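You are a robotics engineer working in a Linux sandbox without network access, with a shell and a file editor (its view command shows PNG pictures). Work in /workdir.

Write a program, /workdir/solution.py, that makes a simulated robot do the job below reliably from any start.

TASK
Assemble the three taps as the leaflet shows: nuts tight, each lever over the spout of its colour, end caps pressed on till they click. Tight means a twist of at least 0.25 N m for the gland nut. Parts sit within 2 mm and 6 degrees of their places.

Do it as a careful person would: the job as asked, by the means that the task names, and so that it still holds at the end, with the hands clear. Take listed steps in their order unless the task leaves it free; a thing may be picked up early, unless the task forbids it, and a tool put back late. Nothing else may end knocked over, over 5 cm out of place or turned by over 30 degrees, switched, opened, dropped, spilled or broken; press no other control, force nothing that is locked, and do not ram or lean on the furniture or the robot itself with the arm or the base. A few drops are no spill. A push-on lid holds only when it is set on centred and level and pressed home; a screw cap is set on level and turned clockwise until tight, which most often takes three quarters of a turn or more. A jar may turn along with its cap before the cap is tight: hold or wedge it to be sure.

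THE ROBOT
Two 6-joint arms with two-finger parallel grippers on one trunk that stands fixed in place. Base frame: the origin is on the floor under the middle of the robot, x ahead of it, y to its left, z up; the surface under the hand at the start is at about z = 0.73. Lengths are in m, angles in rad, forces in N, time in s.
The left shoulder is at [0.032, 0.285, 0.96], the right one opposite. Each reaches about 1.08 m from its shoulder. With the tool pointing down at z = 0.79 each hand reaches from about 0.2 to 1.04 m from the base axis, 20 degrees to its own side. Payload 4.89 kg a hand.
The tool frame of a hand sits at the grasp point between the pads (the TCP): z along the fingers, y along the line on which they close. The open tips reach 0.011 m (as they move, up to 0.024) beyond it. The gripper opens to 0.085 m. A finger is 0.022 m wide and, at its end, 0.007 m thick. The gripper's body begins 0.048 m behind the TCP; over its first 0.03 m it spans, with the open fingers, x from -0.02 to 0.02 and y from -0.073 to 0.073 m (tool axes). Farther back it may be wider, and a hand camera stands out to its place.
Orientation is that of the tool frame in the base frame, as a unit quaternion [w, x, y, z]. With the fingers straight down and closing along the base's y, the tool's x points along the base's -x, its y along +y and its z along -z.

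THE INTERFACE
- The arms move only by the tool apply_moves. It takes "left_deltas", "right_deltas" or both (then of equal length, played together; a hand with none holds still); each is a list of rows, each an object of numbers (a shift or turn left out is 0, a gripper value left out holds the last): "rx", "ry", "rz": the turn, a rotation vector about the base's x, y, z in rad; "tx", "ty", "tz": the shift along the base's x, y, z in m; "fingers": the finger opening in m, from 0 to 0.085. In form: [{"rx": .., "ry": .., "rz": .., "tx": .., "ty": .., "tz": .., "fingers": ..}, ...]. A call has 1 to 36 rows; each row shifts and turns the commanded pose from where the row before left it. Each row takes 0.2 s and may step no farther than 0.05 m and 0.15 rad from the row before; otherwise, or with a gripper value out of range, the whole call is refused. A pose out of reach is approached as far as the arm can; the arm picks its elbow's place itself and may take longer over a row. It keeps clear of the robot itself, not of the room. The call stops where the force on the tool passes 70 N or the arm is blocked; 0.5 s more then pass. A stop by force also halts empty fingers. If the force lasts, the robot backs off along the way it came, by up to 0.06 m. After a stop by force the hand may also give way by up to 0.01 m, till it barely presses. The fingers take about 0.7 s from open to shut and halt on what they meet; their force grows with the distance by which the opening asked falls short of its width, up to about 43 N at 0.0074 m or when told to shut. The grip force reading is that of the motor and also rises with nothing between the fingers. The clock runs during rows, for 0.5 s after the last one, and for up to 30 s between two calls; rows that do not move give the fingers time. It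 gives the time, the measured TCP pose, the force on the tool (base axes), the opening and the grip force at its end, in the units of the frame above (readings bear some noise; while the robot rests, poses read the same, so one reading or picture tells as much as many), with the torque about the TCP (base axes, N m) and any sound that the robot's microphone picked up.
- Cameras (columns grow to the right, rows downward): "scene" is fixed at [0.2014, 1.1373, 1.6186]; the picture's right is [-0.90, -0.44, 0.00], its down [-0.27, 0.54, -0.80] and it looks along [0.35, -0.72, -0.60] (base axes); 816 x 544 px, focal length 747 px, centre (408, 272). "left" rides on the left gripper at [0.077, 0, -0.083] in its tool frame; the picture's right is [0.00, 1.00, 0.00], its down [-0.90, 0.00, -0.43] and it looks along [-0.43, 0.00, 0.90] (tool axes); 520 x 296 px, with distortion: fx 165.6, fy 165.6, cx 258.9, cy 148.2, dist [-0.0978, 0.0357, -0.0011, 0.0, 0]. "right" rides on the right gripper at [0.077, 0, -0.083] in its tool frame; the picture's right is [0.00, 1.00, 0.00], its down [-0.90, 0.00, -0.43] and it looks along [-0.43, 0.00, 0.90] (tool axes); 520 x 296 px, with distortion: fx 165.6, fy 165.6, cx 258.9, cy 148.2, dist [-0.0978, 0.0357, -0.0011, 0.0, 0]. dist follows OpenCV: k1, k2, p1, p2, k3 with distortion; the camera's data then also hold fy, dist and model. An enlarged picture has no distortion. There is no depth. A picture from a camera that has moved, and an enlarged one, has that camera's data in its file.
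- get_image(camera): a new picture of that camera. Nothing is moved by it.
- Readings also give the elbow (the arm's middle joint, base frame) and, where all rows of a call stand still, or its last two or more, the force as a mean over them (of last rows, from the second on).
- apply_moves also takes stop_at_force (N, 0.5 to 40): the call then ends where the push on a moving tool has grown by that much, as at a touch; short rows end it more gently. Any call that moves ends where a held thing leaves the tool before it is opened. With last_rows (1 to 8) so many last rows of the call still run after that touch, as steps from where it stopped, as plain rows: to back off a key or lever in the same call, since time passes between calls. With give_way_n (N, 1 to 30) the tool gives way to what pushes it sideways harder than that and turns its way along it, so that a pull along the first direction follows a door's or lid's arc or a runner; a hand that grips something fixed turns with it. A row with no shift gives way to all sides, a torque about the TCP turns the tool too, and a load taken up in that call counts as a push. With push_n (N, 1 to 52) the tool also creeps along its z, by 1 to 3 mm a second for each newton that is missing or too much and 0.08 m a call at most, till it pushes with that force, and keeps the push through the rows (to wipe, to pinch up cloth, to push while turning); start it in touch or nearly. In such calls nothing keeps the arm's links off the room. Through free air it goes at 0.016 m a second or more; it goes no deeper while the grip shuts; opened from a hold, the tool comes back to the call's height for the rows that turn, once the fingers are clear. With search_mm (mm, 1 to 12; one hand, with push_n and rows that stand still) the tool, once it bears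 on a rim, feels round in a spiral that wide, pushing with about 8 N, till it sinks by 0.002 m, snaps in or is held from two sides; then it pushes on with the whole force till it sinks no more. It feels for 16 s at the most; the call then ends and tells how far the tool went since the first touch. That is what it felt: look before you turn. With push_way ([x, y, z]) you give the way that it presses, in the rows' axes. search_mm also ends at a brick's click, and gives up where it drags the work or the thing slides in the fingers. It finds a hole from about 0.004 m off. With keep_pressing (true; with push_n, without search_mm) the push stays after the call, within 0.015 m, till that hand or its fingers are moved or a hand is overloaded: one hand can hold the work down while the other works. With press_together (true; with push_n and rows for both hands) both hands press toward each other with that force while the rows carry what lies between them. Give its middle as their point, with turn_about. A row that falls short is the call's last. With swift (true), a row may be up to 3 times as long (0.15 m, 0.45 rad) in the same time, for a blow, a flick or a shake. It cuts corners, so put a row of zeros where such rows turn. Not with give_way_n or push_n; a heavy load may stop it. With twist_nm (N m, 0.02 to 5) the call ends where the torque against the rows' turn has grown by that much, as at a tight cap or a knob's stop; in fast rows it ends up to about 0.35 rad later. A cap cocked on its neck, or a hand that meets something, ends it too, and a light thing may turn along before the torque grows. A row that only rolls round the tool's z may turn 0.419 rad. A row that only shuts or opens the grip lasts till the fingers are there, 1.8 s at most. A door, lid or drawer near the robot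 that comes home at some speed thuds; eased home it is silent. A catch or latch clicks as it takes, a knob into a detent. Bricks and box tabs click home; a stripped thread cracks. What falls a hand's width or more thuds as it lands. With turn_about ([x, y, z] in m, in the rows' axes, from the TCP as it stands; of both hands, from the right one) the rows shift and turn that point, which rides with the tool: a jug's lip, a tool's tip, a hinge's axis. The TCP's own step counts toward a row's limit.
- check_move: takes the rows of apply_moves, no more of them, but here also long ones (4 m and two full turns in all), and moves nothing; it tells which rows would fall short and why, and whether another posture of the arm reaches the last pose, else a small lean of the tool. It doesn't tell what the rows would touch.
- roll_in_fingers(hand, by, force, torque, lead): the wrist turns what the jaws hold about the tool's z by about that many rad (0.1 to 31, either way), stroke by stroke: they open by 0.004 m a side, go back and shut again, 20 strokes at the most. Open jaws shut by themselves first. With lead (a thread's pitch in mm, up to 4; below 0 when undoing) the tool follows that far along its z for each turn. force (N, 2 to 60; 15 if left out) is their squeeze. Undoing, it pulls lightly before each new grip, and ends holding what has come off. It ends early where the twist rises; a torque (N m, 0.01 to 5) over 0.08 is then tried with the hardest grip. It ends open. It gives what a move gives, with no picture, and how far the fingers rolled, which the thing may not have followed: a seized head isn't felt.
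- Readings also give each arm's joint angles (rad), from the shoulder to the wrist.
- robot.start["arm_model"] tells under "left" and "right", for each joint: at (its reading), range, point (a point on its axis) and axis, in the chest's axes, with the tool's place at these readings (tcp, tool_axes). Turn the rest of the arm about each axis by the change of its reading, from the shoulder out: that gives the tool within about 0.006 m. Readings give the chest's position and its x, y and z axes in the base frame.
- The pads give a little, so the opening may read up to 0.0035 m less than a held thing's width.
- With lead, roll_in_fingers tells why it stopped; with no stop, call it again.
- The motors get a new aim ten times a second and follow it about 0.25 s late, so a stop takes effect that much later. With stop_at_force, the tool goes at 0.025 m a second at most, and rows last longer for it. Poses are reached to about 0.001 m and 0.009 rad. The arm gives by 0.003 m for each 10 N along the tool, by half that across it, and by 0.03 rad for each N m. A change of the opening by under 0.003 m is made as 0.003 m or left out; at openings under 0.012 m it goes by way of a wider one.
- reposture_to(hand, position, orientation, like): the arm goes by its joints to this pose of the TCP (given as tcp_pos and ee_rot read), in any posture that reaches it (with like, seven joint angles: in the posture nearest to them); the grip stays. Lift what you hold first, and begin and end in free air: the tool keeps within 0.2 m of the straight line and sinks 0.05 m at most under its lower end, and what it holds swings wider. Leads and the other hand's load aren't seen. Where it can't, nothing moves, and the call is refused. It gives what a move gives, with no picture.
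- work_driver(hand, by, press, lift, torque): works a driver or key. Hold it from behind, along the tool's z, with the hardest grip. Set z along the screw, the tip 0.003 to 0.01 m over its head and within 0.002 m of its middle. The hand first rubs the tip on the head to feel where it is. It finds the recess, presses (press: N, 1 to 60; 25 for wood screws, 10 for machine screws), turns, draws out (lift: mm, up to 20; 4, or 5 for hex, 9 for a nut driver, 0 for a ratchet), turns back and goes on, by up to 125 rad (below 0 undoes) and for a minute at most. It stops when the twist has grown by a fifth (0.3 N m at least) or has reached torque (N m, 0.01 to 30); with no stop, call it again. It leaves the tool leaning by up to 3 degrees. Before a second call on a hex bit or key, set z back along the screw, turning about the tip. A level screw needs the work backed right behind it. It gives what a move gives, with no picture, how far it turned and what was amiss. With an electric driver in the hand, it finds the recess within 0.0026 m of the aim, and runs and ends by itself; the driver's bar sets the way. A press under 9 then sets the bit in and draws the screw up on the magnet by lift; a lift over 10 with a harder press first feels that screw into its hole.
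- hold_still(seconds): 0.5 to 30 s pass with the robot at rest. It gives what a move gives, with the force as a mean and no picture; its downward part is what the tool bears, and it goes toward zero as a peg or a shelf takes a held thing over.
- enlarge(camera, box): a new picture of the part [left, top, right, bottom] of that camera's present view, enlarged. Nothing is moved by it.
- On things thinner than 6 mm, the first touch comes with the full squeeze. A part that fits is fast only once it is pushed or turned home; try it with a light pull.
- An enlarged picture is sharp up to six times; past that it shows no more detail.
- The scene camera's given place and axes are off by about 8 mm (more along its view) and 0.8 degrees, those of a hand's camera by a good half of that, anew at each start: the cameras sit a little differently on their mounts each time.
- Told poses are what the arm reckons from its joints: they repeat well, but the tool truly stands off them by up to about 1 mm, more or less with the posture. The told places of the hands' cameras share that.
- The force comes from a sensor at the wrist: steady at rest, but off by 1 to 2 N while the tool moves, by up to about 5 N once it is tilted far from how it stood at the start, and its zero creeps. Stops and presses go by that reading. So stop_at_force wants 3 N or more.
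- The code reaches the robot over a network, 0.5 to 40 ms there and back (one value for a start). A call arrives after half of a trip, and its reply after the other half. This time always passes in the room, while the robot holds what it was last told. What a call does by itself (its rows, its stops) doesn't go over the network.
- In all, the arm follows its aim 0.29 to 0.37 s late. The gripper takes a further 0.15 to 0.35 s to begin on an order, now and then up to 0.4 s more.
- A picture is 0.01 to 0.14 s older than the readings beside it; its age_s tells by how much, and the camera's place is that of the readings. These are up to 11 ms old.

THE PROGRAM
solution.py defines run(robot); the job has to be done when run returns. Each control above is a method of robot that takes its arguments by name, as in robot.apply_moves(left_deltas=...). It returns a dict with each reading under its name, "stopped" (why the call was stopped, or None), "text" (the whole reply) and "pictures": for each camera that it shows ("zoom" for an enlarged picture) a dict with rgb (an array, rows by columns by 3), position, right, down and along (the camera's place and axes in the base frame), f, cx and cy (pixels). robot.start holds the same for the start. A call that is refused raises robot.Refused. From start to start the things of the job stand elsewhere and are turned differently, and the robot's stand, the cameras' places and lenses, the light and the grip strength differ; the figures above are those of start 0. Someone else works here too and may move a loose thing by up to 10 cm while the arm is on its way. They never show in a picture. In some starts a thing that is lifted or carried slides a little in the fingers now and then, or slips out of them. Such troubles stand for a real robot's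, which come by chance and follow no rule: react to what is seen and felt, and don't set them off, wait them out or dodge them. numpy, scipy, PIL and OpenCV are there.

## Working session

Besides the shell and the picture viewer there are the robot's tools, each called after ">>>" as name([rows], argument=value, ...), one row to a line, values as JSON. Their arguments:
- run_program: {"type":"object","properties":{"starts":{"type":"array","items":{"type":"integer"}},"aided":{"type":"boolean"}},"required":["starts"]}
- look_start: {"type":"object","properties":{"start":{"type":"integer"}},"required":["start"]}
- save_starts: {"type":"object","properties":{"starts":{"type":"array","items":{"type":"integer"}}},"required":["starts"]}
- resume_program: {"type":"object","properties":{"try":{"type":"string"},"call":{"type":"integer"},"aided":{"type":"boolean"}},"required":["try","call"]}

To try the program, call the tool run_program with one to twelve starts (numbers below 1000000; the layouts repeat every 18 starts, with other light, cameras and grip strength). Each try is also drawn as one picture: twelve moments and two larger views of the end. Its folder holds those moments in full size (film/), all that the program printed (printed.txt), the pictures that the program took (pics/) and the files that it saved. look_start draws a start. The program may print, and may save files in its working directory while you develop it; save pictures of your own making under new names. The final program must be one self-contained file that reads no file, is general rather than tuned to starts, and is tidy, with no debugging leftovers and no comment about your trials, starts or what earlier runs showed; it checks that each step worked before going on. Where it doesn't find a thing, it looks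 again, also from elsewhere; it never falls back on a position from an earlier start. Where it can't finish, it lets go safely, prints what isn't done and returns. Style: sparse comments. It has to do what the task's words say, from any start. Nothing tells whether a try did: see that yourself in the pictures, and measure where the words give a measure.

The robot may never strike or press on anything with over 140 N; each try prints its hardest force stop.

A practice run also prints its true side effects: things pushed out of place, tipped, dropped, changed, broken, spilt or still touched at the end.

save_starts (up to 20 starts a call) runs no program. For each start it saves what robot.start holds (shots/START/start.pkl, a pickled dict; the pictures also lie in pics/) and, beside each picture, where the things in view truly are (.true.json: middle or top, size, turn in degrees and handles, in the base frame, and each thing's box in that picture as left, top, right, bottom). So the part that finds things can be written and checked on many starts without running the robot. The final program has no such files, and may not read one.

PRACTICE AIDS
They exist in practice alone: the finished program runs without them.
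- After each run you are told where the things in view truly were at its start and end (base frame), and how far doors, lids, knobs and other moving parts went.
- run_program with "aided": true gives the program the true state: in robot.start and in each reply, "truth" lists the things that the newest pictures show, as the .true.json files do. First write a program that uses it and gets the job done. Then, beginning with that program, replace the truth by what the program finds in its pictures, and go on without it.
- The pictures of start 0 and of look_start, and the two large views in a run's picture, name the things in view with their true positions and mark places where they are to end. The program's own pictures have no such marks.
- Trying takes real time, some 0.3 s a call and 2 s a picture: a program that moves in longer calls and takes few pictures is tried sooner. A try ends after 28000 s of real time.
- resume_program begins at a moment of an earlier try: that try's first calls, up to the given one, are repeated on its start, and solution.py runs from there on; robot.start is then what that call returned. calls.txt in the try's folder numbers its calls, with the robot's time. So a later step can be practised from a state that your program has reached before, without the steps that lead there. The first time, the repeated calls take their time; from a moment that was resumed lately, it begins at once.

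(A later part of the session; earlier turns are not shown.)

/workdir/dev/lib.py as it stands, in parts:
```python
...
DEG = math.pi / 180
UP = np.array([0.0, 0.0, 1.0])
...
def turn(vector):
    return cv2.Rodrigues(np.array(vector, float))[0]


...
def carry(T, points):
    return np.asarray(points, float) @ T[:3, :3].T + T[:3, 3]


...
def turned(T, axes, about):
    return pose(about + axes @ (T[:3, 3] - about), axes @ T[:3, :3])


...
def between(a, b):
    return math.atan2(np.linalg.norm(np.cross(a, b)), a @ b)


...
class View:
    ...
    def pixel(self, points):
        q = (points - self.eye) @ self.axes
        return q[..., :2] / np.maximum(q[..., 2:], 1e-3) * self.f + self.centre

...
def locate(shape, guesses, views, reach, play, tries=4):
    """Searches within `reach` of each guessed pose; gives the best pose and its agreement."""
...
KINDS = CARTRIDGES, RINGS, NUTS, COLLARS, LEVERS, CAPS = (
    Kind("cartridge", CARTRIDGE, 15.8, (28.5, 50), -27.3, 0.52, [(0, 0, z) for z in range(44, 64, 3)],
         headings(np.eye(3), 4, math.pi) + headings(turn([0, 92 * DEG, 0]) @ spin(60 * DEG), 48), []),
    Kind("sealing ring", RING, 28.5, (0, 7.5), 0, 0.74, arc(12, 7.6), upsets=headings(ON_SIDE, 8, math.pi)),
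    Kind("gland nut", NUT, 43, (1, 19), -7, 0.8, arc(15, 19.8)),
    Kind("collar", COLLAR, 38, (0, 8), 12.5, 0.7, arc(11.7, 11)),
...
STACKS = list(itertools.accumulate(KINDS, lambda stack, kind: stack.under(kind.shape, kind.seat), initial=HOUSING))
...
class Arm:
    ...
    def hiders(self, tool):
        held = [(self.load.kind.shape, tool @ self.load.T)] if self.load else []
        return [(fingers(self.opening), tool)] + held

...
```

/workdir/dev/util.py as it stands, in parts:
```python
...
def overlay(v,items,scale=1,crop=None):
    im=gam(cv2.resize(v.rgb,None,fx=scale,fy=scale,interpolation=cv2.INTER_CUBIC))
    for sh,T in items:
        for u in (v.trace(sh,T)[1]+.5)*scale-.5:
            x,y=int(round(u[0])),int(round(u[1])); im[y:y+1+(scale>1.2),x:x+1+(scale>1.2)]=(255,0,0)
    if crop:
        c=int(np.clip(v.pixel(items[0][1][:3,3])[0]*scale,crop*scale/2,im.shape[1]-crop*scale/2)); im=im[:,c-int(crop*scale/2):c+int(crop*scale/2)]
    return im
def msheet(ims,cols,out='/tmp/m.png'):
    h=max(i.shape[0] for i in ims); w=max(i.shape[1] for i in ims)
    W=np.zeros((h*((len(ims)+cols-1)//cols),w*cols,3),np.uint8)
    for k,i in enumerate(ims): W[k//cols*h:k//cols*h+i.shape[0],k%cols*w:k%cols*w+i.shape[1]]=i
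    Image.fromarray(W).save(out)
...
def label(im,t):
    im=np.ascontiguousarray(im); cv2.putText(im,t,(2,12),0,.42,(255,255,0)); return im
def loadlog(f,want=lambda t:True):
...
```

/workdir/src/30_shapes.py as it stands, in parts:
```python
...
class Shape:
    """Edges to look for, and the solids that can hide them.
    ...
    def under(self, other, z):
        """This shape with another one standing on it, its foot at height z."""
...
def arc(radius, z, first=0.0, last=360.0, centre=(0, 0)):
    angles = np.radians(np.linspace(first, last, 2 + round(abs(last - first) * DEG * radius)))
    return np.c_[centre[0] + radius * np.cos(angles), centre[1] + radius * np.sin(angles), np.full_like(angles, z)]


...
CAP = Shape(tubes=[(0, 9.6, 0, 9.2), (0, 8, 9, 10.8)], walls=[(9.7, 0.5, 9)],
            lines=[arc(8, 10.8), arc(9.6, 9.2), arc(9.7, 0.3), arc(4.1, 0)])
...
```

```bash
cd /workdir && python3 - <<'E'
import sys; sys.path.insert(0,'/workdir/dev')
from util import *
ims=[]
for run,idx in (('014_start126',(0,2)),('018_start133',(0,2)),('018_start137',(0,2)),('018_start131',(0,1))):
    L=loadlog(f'runs/{run}/log.pkl',lambda t:t.startswith('seated sealing'))
    for i in idx:
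        t,s,T,vs=L[i]; v=vs[-1]; u=v.pixel(T[:3,3]).astype(int); im=overlay(v,[(s,T)],1.5); x,y=(u*1.5).astype(int)
        ims.append(label(im[max(0,y-150):y+150,max(0,x-150):x+150],run[-3:]+' %d'%i))
L=loadlog('runs/018_start134/log.pkl',lambda t:t=='measure end cap')
k=CAPS
for t,s,T,vs in L[3:7]:
    if T[2,2]>0: T=turned(T,turn(math.pi*T[:3,1]),carry(T,k.middle))
    T,sc=locate(k.shape,[T],vs,0.006,[0.02,0.02,0.003,0.15,0.15,0.2]); v=vs[-1]
    x,y=(v.pixel(carry(T,k.middle))*2.5).astype(int); ims.append(label(overlay(v,[(k.shape,T)],2.5)[y-150:y+150,x-150:x+150],'%.2f z%.1f t%.0f'%(sc,carry(T,k.middle)[2]*1000,between(T[:3,2],UP)/DEG)))
msheet(ims,4)
E
```

```text
(no output)
```

View /tmp/m.png

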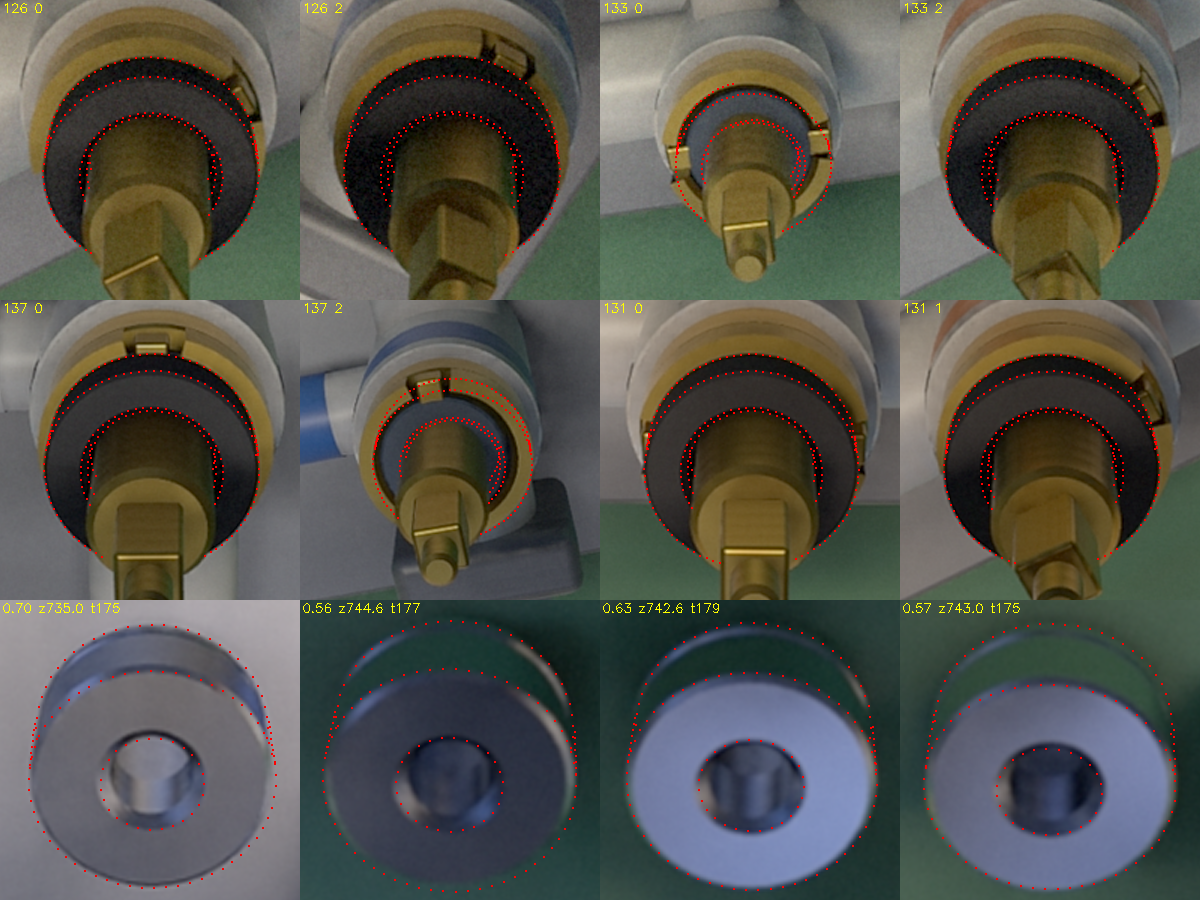

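```bash
cd /workdir && cat > /tmp/s.py <<'E'
import sys; sys.path.insert(0,'/workdir/dev')
from util import *
K={k.name:k for k in KINDS}
res={}
for run in sorted(glob.glob('runs/01[48]_*/log.pkl')):
    for t,s,T,vs in loadlog(run,lambda t:t.startswith('seated')):
        k=K[t.replace('seated ','').replace(' FAIL','')]; st=KINDS.index(k); tap=vs[0].hiders[-1][1]
        for v in vs: v.hiders=v.hiders[:-1]
        play=[0.002,0.002,0.001,0.001,0.001,0.05]
        bare=locate(STACKS[st],[tap],vs,0.003,play)[1]
        both=locate(STACKS[st].under(k.shape,T[2,3]-tap[2,3]),[tap],vs,0.003,play)[1]
        res.setdefault(t,[]).append('%s:%.2f/%.2f'%(run[15:17],bare,both))
for t,v in res.items(): print(t,' '.join(v))
E
python3 /tmp/s.py > /tmp/a.txt &
cat > /tmp/f.py <<'E'
import sys; sys.path.insert(0,'/workdir/dev')
from util import *
S=[]
for run in sorted(glob.glob('runs/01[48]_*/log.pkl')):
    for i,(t,s,T,vs) in enumerate(loadlog(run,lambda t:t=='measure end cap')):
        if T[2,2]<0: T=turned(T,turn(math.pi*T[:3,1]),carry(T,CAPS.middle))
        S.append(('134' in run and i>=2,T,vs))
S=[s for s in S if s[0]]+[s for s in S if not s[0]][::2]
def test(name,sh):
    o=[]
    for fl,T,vs in S:
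        o.append([locate(sh,[G],vs,0.006,[0.02,0.02,0.003,0.15,0.15,0.2])[1] for G in (T,turned(T,turn(math.pi*T[:3,1]),carry(T,CAPS.middle)))])
    o=np.array(o); f=np.array([s[0] for s in S])
    print(name,'flipped: up %.2f fl %.2f min margin %.2f | upright: up %.2f (min %.2f) fl %.2f min margin %.2f'%(*o[f].mean(0),(o[f,1]-o[f,0]).min(),o[~f,0].mean(),o[~f,0].min(),o[~f,1].mean(),(o[~f,0]-o[~f,1]).min()),flush=True)
tubes=[(0, 9.5, 0, 9.2), (0, 8, 9, 10.8)]
test('now',CAP)
test('a',Shape(tubes=tubes,walls=[(9.6,0.5,9)],lines=[arc(8,10.8),arc(9.6,9.2),arc(9.3,0),arc(4.05,0)]))
test('b',Shape(tubes=tubes,walls=[(9.6,0.5,9)],lines=[arc(8,10.8),arc(9.6,9.0),arc(9.3,0),arc(9.6,0.4),arc(4.05,0),arc(4.05,0)]))
test('c',Shape(tubes=tubes,walls=[(9.6,0.5,9)],lines=[arc(8,10.8),arc(9.5,9.0),arc(9.3,0),arc(4.05,0),arc(4.05,0)]))
test('d',Shape(tubes=[(0, 9.3, 0, 9.2), (0, 8, 9, 10.8)],walls=[(9.6,0.5,9)],lines=[arc(8,10.8),arc(9.5,9.0),arc(9.3,0),arc(4.05,0),arc(4.05,0)]))
E
python3 /tmp/f.py; wait; cat /tmp/a.txt
```

```text
now flipped: up 0.58 fl 0.60 min margin -0.03 | upright: up 0.66 (min 0.56) fl 0.43 min margin 0.18
a flipped: up 0.58 fl 0.64 min margin 0.00 | upright: up 0.69 (min 0.59) fl 0.39 min margin 0.26
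b flipped: up 0.61 fl 0.63 min margin -0.05 | upright: up 0.64 (min 0.55) fl 0.41 min margin 0.17
c flipped: up 0.59 fl 0.63 min margin -0.05 | upright: up 0.69 (min 0.60) fl 0.32 min margin 0.33
d flipped: up 0.59 fl 0.63 min margin -0.06 | upright: up 0.69 (min 0.59) fl 0.33 min margin 0.30
seated cartridge 26:0.71/0.65 26:0.50/0.57 26:0.61/0.62 27:0.67/0.62 27:0.58/0.62 27:0.57/0.63 29:0.57/0.62 29:0.45/0.60 29:0.57/0.60 30:0.64/0.62 30:0.61/0.57 30:0.66/0.58 31:0.62/0.67 31:0.60/0.65 31:0.63/0.67 33:0.62/0.56 33:0.62/0.56 33:0.58/0.64 34:0.62/0.63 34:0.58/0.61 34:0.65/0.63 37:0.76/0.71 37:0.70/0.74 37:0.69/0.70
seated sealing ring 26:0.47/0.64 26:0.36/0.60 26:0.38/0.51 27:0.45/0.59 27:0.45/0.60 27:0.47/0.67 29:0.45/0.58 29:0.40/0.58 29:0.45/0.59 30:0.51/0.66 30:0.41/0.60 30:0.42/0.61 31:0.54/0.69 31:0.47/0.63 31:0.39/0.68 33:0.71/0.53 33:0.68/0.54 33:0.44/0.55 33:0.44/0.62 34:0.41/0.61 34:0.41/0.69 34:0.50/0.64 37:0.56/0.73 37:0.54/0.73 37:0.72/0.55 37:0.75/0.62 37:0.71/0.59
seated gland nut 26:0.31/0.66 26:0.32/0.63 26:0.27/0.58 27:0.33/0.60 27:0.42/0.64 27:0.32/0.68 29:0.31/0.61 29:0.31/0.64 29:0.41/0.65 30:0.32/0.69 30:0.39/0.64 30:0.32/0.58 31:0.36/0.67 31:0.32/0.59 31:0.41/0.71 33:0.34/0.61 33:0.30/0.66 33:0.37/0.63 34:0.39/0.66 34:0.40/0.67 34:0.32/0.68 37:0.38/0.68 37:0.35/0.70 37:0.37/0.73
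seated collar 26:0.56/0.70 26:0.53/0.71 26:0.50/0.64 27:0.53/0.68 27:0.52/0.69 27:0.53/0.66 29:0.56/0.74 29:0.49/0.67 29:0.50/0.66 30:0.59/0.76 30:0.50/0.68 30:0.48/0.66 31:0.59/0.77 31:0.54/0.69 31:0.55/0.63 33:0.56/0.69 33:0.55/0.68 33:0.55/0.68 34:0.55/0.72 34:0.57/0.71 34:0.57/0.64 37:0.57/0.77 37:0.57/0.75 37:0.59/0.75
seated lever 26:0.28/0.69 26:0.38/0.60 26:0.39/0.64 27:0.31/0.71 27:0.28/0.66 27:0.30/0.68 29:0.31/0.69 29:0.28/0.65 29:0.27/0.69 30:0.35/0.75 30:0.27/0.69 30:0.29/0.62 31:0.32/0.74 31:0.29/0.71 31:0.31/0.69 33:0.29/0.70 33:0.26/0.68 33:0.26/0.65 34:0.30/0.71 34:0.28/0.69 34:0.30/0.67 37:0.45/0.71 37:0.42/0.68 37:0.43/0.66
seated end cap 26:0.37/0.52 26:0.58/0.64 26:0.56/0.58 27:0.66/0.70 27:0.65/0.70 27:0.56/0.64 29:0.66/0.69 29:0.58/0.65 29:0.56/0.66 30:0.68/0.73 30:0.61/0.70 30:0.60/0.63 31:0.70/0.76 31:0.56/0.69 31:0.60/0.61 33:0.68/0.72 33:0.57/0.64 33:0.60/0.65 34:0.65/0.71 34:0.65/0.71 37:0.73/0.78 37:0.67/0.75 37:0.65/0.71
seated end cap FAIL 34:0.74/0.56 34:0.71/0.53 34:0.70/0.54 34:0.71/0.53 34:0.72/0.54 34:0.73/0.55 34:0.63/0.48 34:0.62/0.48
```

```bash
cd /workdir && ls && ls dev src runs | head -120 && wc -l src/* && cat dev/build.sh && cat src/10_geometry.py src/20_vision.py
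```

```text
__pycache__
dev
pics
runs
shots
solution.py
src
start0
dev:
base.py
brief.py
build.sh
exp_twist.py
fake.py
fits.py
lib.py
meas.py
mont.py
old_calibrate.py
show.py
sum.py
surv.py
trace.py
util.py

runs:
002_start2
003_start2
004_start2
006_start6
007_start11
007_start12
007_start15
007_start3
007_start6
007_start9
008_start9
009_start9
010_start9
011_start0
012_start108
012_start111
012_start114
012_start117
012_start119
012_start120
013_start114
014_start126
015_start126
016_start126
017_start126
018_start127
018_start128
018_start129
018_start130
018_start131
018_start133
018_start134
018_start137

src:
10_geometry.py
20_vision.py
30_shapes.py
35_parts.py
40_arm.py
50_bench.py
60_job.py
  105 src/10_geometry.py
  185 src/20_vision.py
  121 src/30_shapes.py
  329 src/35_parts.py
  223 src/40_arm.py
  280 src/50_bench.py
  593 src/60_job.py
 1836 total
#!/bin/bash
# build.sh [extra dev files...] : concatenates src (+ extras) into solution.py
cd /workdir; cat src/*.py > dev/lib.py; cat dev/lib.py "$@" > solution.py; python3 -m py_compile solution.py
import contextlib
import functools
import itertools
import math
import re
from collections import namedtuple

import cv2
import numpy as np
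from scipy.optimize import least_squares
from scipy.spatial import KDTree
from scipy.spatial.transform import Rotation

MM = 0.001
DEG = math.pi / 180
UP = np.array([0.0, 0.0, 1.0])


class Trouble(Exception):
    """A step did not work."""


class Missing(Trouble):
    """A thing has to be looked for, round the points that follow the message or else everywhere."""


# ---------------------------------------------------------------- poses (4 x 4)

def pose(place=(0, 0, 0), axes=None):
    T = np.eye(4)
    T[:3, 3] = place
    if axes is not None:
        T[:3, :3] = axes
    return T


def turn(vector):
    return cv2.Rodrigues(np.array(vector, float))[0]


def turn_vector(axes):
    return Rotation.from_matrix(axes[:3, :3]).as_rotvec()


def spin(angle):
    return turn([0, 0, angle])


def carry(T, points):
    return np.asarray(points, float) @ T[:3, :3].T + T[:3, 3]


def shifted(T, by):
    return pose(T[:3, 3] + by, T[:3, :3])


def turned(T, axes, about):
    return pose(about + axes @ (T[:3, 3] - about), axes @ T[:3, :3])


def along(angle):
    return np.array([math.cos(angle), math.sin(angle), 0.0])


def heading(vector):
    return math.atan2(vector[1], vector[0])


def wrapped(angle, period=2 * math.pi):
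    return (angle + period / 2) % period - period / 2


def between(a, b):
    return math.atan2(np.linalg.norm(np.cross(a, b)), a @ b)


def aligning(a, b):
    """The shortest turn that takes direction a to direction b."""
    axis = np.cross(a, b)
    return turn(axis * between(a, b) / max(np.linalg.norm(axis), 1e-12))


def apart(a, b):
    return math.hypot(a[0] - b[0], a[1] - b[1])


def downward(facing, lean=0.0):
    """Tool axes: the camera looks out along `facing`, and the fingers lean that way by `lean`."""
    return spin(facing) @ turn([0, -lean, 0]) @ np.diag([-1.0, 1.0, -1.0])


def frame(y, z):
    """Axes with this y, and with z as near to the given one as that allows."""
    x = np.cross(y, z)
    x, y = x / np.linalg.norm(x), y / np.linalg.norm(y)
    return np.array([x, y, np.cross(x, y)]).T


def facing_of(tool):
    return heading(-tool[:3, 0])


def inverse(T):
    return np.linalg.inv(T)


# ---------------------------------------------------------------- pictures and edge fitting

class View:
    """An enlarged picture and its camera, corrected by the measured error of the mount."""

    def __init__(self, picture, mount, camera=np.eye(4)):
        self.rgb = picture["rgb"].astype(np.float32)
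        self.smooth = cv2.GaussianBlur(self.rgb, (0, 0), 0.8)
        self.size = np.array(self.rgb.shape[1::-1])
        self.f = picture["f"]
        self.centre = np.array([picture["cx"], picture["cy"]]) - 0.5
        self.told = camera_pose(picture)
        self.tool = self.told @ inverse(camera)
        self.hiders = []
        self.fields = {}
        self.mount = mount
        self.remount(mount)

    def remount(self, mount):
        T = self.told @ pose(mount[:3], turn(mount[3:]))
        self.eye, self.axes = T[:3, 3], T[:3, :3]

    def pixel(self, points):
        q = (points - self.eye) @ self.axes
        return q[..., :2] / np.maximum(q[..., 2:], 1e-3) * self.f + self.centre

    def ray(self, uv):
        xy = (uv - self.centre) / self.f
        return np.concatenate([xy, np.ones_like(xy[..., :1])], -1) @ self.axes.T

    def on_level(self, uv, z):
        ray = self.ray(uv)
        return self.eye + ray * (z - self.eye[2]) / np.minimum(ray[..., 2:], -1e-3)

    def scale(self, point):
        """Pixels to the metre at that point."""
        return self.f / max((point - self.eye) @ self.axes[:, 2], 1e-3)

    def shows(self, uv, margin=3):
        return ((uv > margin) & (uv < self.size - 1 - margin)).all(-1)

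    def sample(self, uv):
        uv = uv.astype(np.float32)
        return cv2.remap(self.smooth, uv[..., 0], uv[..., 1], cv2.INTER_LINEAR, borderMode=cv2.BORDER_REPLICATE)

    def field(self, shrink):
        if shrink not in self.fields:
            size = self.size // shrink
            whole = self.rgb[:size[1] * shrink, :size[0] * shrink]
            self.fields[shrink] = edge_field(cv2.resize(whole, tuple(size), interpolation=cv2.INTER_AREA))
        return self.fields[shrink]

    def trace(self, shape, T):
        """The shape's edges in sight: their points, pixels and unit normals in the picture."""
        points, ways = shape.edges(T, self.eye)
        uv = self.pixel(points)
        step = self.pixel(points + 1e-4 * ways) - uv
        length = np.linalg.norm(step, axis=1)
        keep = self.shows(uv) & (length > 0.3e-4 * self.scale(T[:3, 3]))
        keep[keep] = unhidden(points[keep], self.eye, self.hiders)
        return points[keep], uv[keep], step[keep][:, ::-1] * [1, -1] / length[keep, None]


def unhidden(points, eye, hiders):
    seen = np.ones(len(points), bool)
    for shape, T in hiders:
        seen &= ~shape.hides(carry(inverse(T), points), carry(inverse(T), eye))
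    return seen


def camera_pose(picture):
    axes = np.array([picture["right"], picture["down"], picture["along"]]).T
    return pose(picture["position"], Rotation.from_matrix(axes).as_matrix())


def edge_field(image, valid=None):
    """Complex picture: the size is near 1 on a clear edge, the angle twice that of its normal."""
    image = cv2.GaussianBlur(image, (0, 0), 0.8)
    slope = (cv2.Sobel(image, -1, 1, 0) + 1j * cv2.Sobel(image, -1, 0, 1)) / 8
    square, energy = (slope * slope).sum(2), (np.abs(slope) ** 2).sum(2)
    parts = cv2.GaussianBlur(np.dstack([square.real, square.imag, energy]).astype(np.float32), (0, 0), 0.8)
    grain = np.percentile(parts[..., 2] if valid is None else parts[..., 2][valid], 35)
    floor = 2.5 * grain + 0.3 + 0.15 * cv2.GaussianBlur(parts[..., 2], (0, 0), 3)
    return ((parts[..., 0] + 1j * parts[..., 1]) / (parts[..., 2] + floor)).astype(np.complex64)


def doubled(normals):
    return ((normals[:, 0] - 1j * normals[:, 1]) ** 2).astype(np.complex64)


def handicap(T):
    """An upturned part shows fewer edges and is the easier fit, so it has to fit clearly better."""
    return 0.86 if T[2, 2] < -0.5 else 1.0


def agreement(shape, T, views):
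    """How much of the shape's edges the pictures show, from about 0 to 1."""
    total, count = 0.0, 0
    for view in views:
        _, uv, normals = view.trace(shape, T)
        u, v = np.rint(uv).astype(int).T
        total += (view.field(1)[v, u] * doubled(normals)).real.sum()
        count += max(len(uv), shape.least)
    return handicap(T) * total / count


def slide(shape, T, view, reach):
    """The best shift of the shape across the picture: its score and the pixel of the shape's origin."""
    scale = view.scale(T[:3, 3])
    shrink = max(1, round(scale * 0.55 * MM))
    field = view.field(shrink)
    _, uv, normals = view.trace(shape, T)
    origin = view.pixel(T[:3, 3])
    if len(uv) < shape.least / 2:
        return 0.0, origin
    stride = 1 + len(uv) // 160
    u, v = np.rint((uv[::stride] + 0.5) / shrink - 0.5).astype(int).T
    span = math.ceil(reach * scale / shrink)
    windows = np.lib.stride_tricks.sliding_window_view(np.pad(field, span + 1), (2 * span + 1,) * 2)
    scores = np.tensordot(doubled(normals[::stride]), windows[v + 1, u + 1], 1).real
    row, column = np.unravel_index(scores.argmax(), scores.shape)
    return scores.max() / max(len(u), shape.least / stride), origin + shrink * np.array([column - span, row - span])


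def nearest_edges(view, uv, normals, span):
    """For each point, the distance along its normal to the likeliest edge, and that edge's weight."""
    steps = np.arange(-span - 2, span + 3)
    line = uv[:, None] + steps[:, None] * normals[:, None]
    sideways = normals[:, None, ::-1] * [1, -1]
    colours = sum(view.sample(line + k * sideways) for k in (-3, -1.5, 0, 1.5, 3)) / 5
    slope = np.linalg.norm(colours[:, 2:] - colours[:, :-2], axis=2) / 2
    before, at, after = slope[:, :-2], slope[:, 1:-1], slope[:, 2:]
    merit = np.sqrt(at) * ((at >= before) & (at > after)) * np.exp(-0.7 * (steps[2:-2] / span) ** 2)
    pick = np.arange(len(uv)), merit.argmax(1)
    fraction = 0.5 * (before[pick] - after[pick]) / np.minimum(before[pick] - 2 * at[pick] + after[pick], -1e-6)
    weight = (merit[pick] > 0) * at[pick] ** 2 / (at[pick] ** 2 + 9)
    return steps[2:-2][pick[1]] + np.clip(fraction, -0.5, 0.5), weight


def refine(shape, T, views, play, prior):
    """Draws the shape onto the edges. `play` is the spread round `prior`, in shifts and turns of its own axes."""
    for span in (1.0, 0.8, 0.6, 0.5, 0.4, 0.3, 0.3, 0.3):
        rows, gaps, weights = [], [], []
        for view in views:
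            points, uv, normals = view.trace(shape, T)
            if not len(uv):
                continue
            scale = view.scale(T[:3, 3])
            gap, weight = nearest_edges(view, uv, normals, max(2, round(span * MM * scale)))
            q = (points - view.eye) @ view.axes
            pull = np.c_[normals, -(normals * q[:, :2]).sum(1) / q[:, 2]] * view.f / q[:, 2:] @ view.axes.T
            rows.append(np.c_[pull @ T[:3, :3], np.cross(points - T[:3, 3], pull) @ T[:3, :3]])
            gaps.append(gap)
            weights.append(weight)
        if not rows:
            break
        rows, gaps, weights = np.vstack(rows), np.concatenate(gaps), np.concatenate(weights)
        offset = inverse(T) @ prior
        back = np.r_[offset[:3, 3], turn_vector(offset)]
        stiffness = np.diag(1 / np.square(play))
        step = np.zeros(6)
        for softness in (12, 6, 3):
            w = 0.1 * weights / (1 + ((gaps - rows @ step) / (softness * span * 0.7)) ** 2)
            step = np.linalg.solve(rows.T @ (rows * w[:, None]) + stiffness, rows.T @ (w * gaps) + stiffness @ back)
        T = T @ pose(step[:3], turn(step[3:]))
    return T


def locate(shape, guesses, views, reach, play, tries=4):
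    """Searches within `reach` of each guessed pose; gives the best pose and its agreement."""
    starts = []
    for guess in guesses:
        normal = guess[:3, :3] @ np.diag(np.square(0.5 * MM / np.array(play[:3]))) @ guess[:3, :3].T
        score, target = 0.0, normal @ guess[:3, 3]
        for view in views:
            share, uv = slide(shape, guess, view, reach)
            ray = view.ray(uv) / np.linalg.norm(view.ray(uv))
            across = np.eye(3) - np.outer(ray, ray)
            score, normal, target = score + share, normal + across, target + across @ view.eye
        starts.append((score * handicap(guess), pose(np.linalg.solve(normal, target), guess[:3, :3]), guess))
    starts.sort(key=lambda start: -start[0])
    fits = [refine(shape, T, views, play, guess) for _, T, guess in starts[:tries]]
    scores = [agreement(shape, T, views) for T in fits]
    return fits[int(np.argmax(scores))], max(scores)
```

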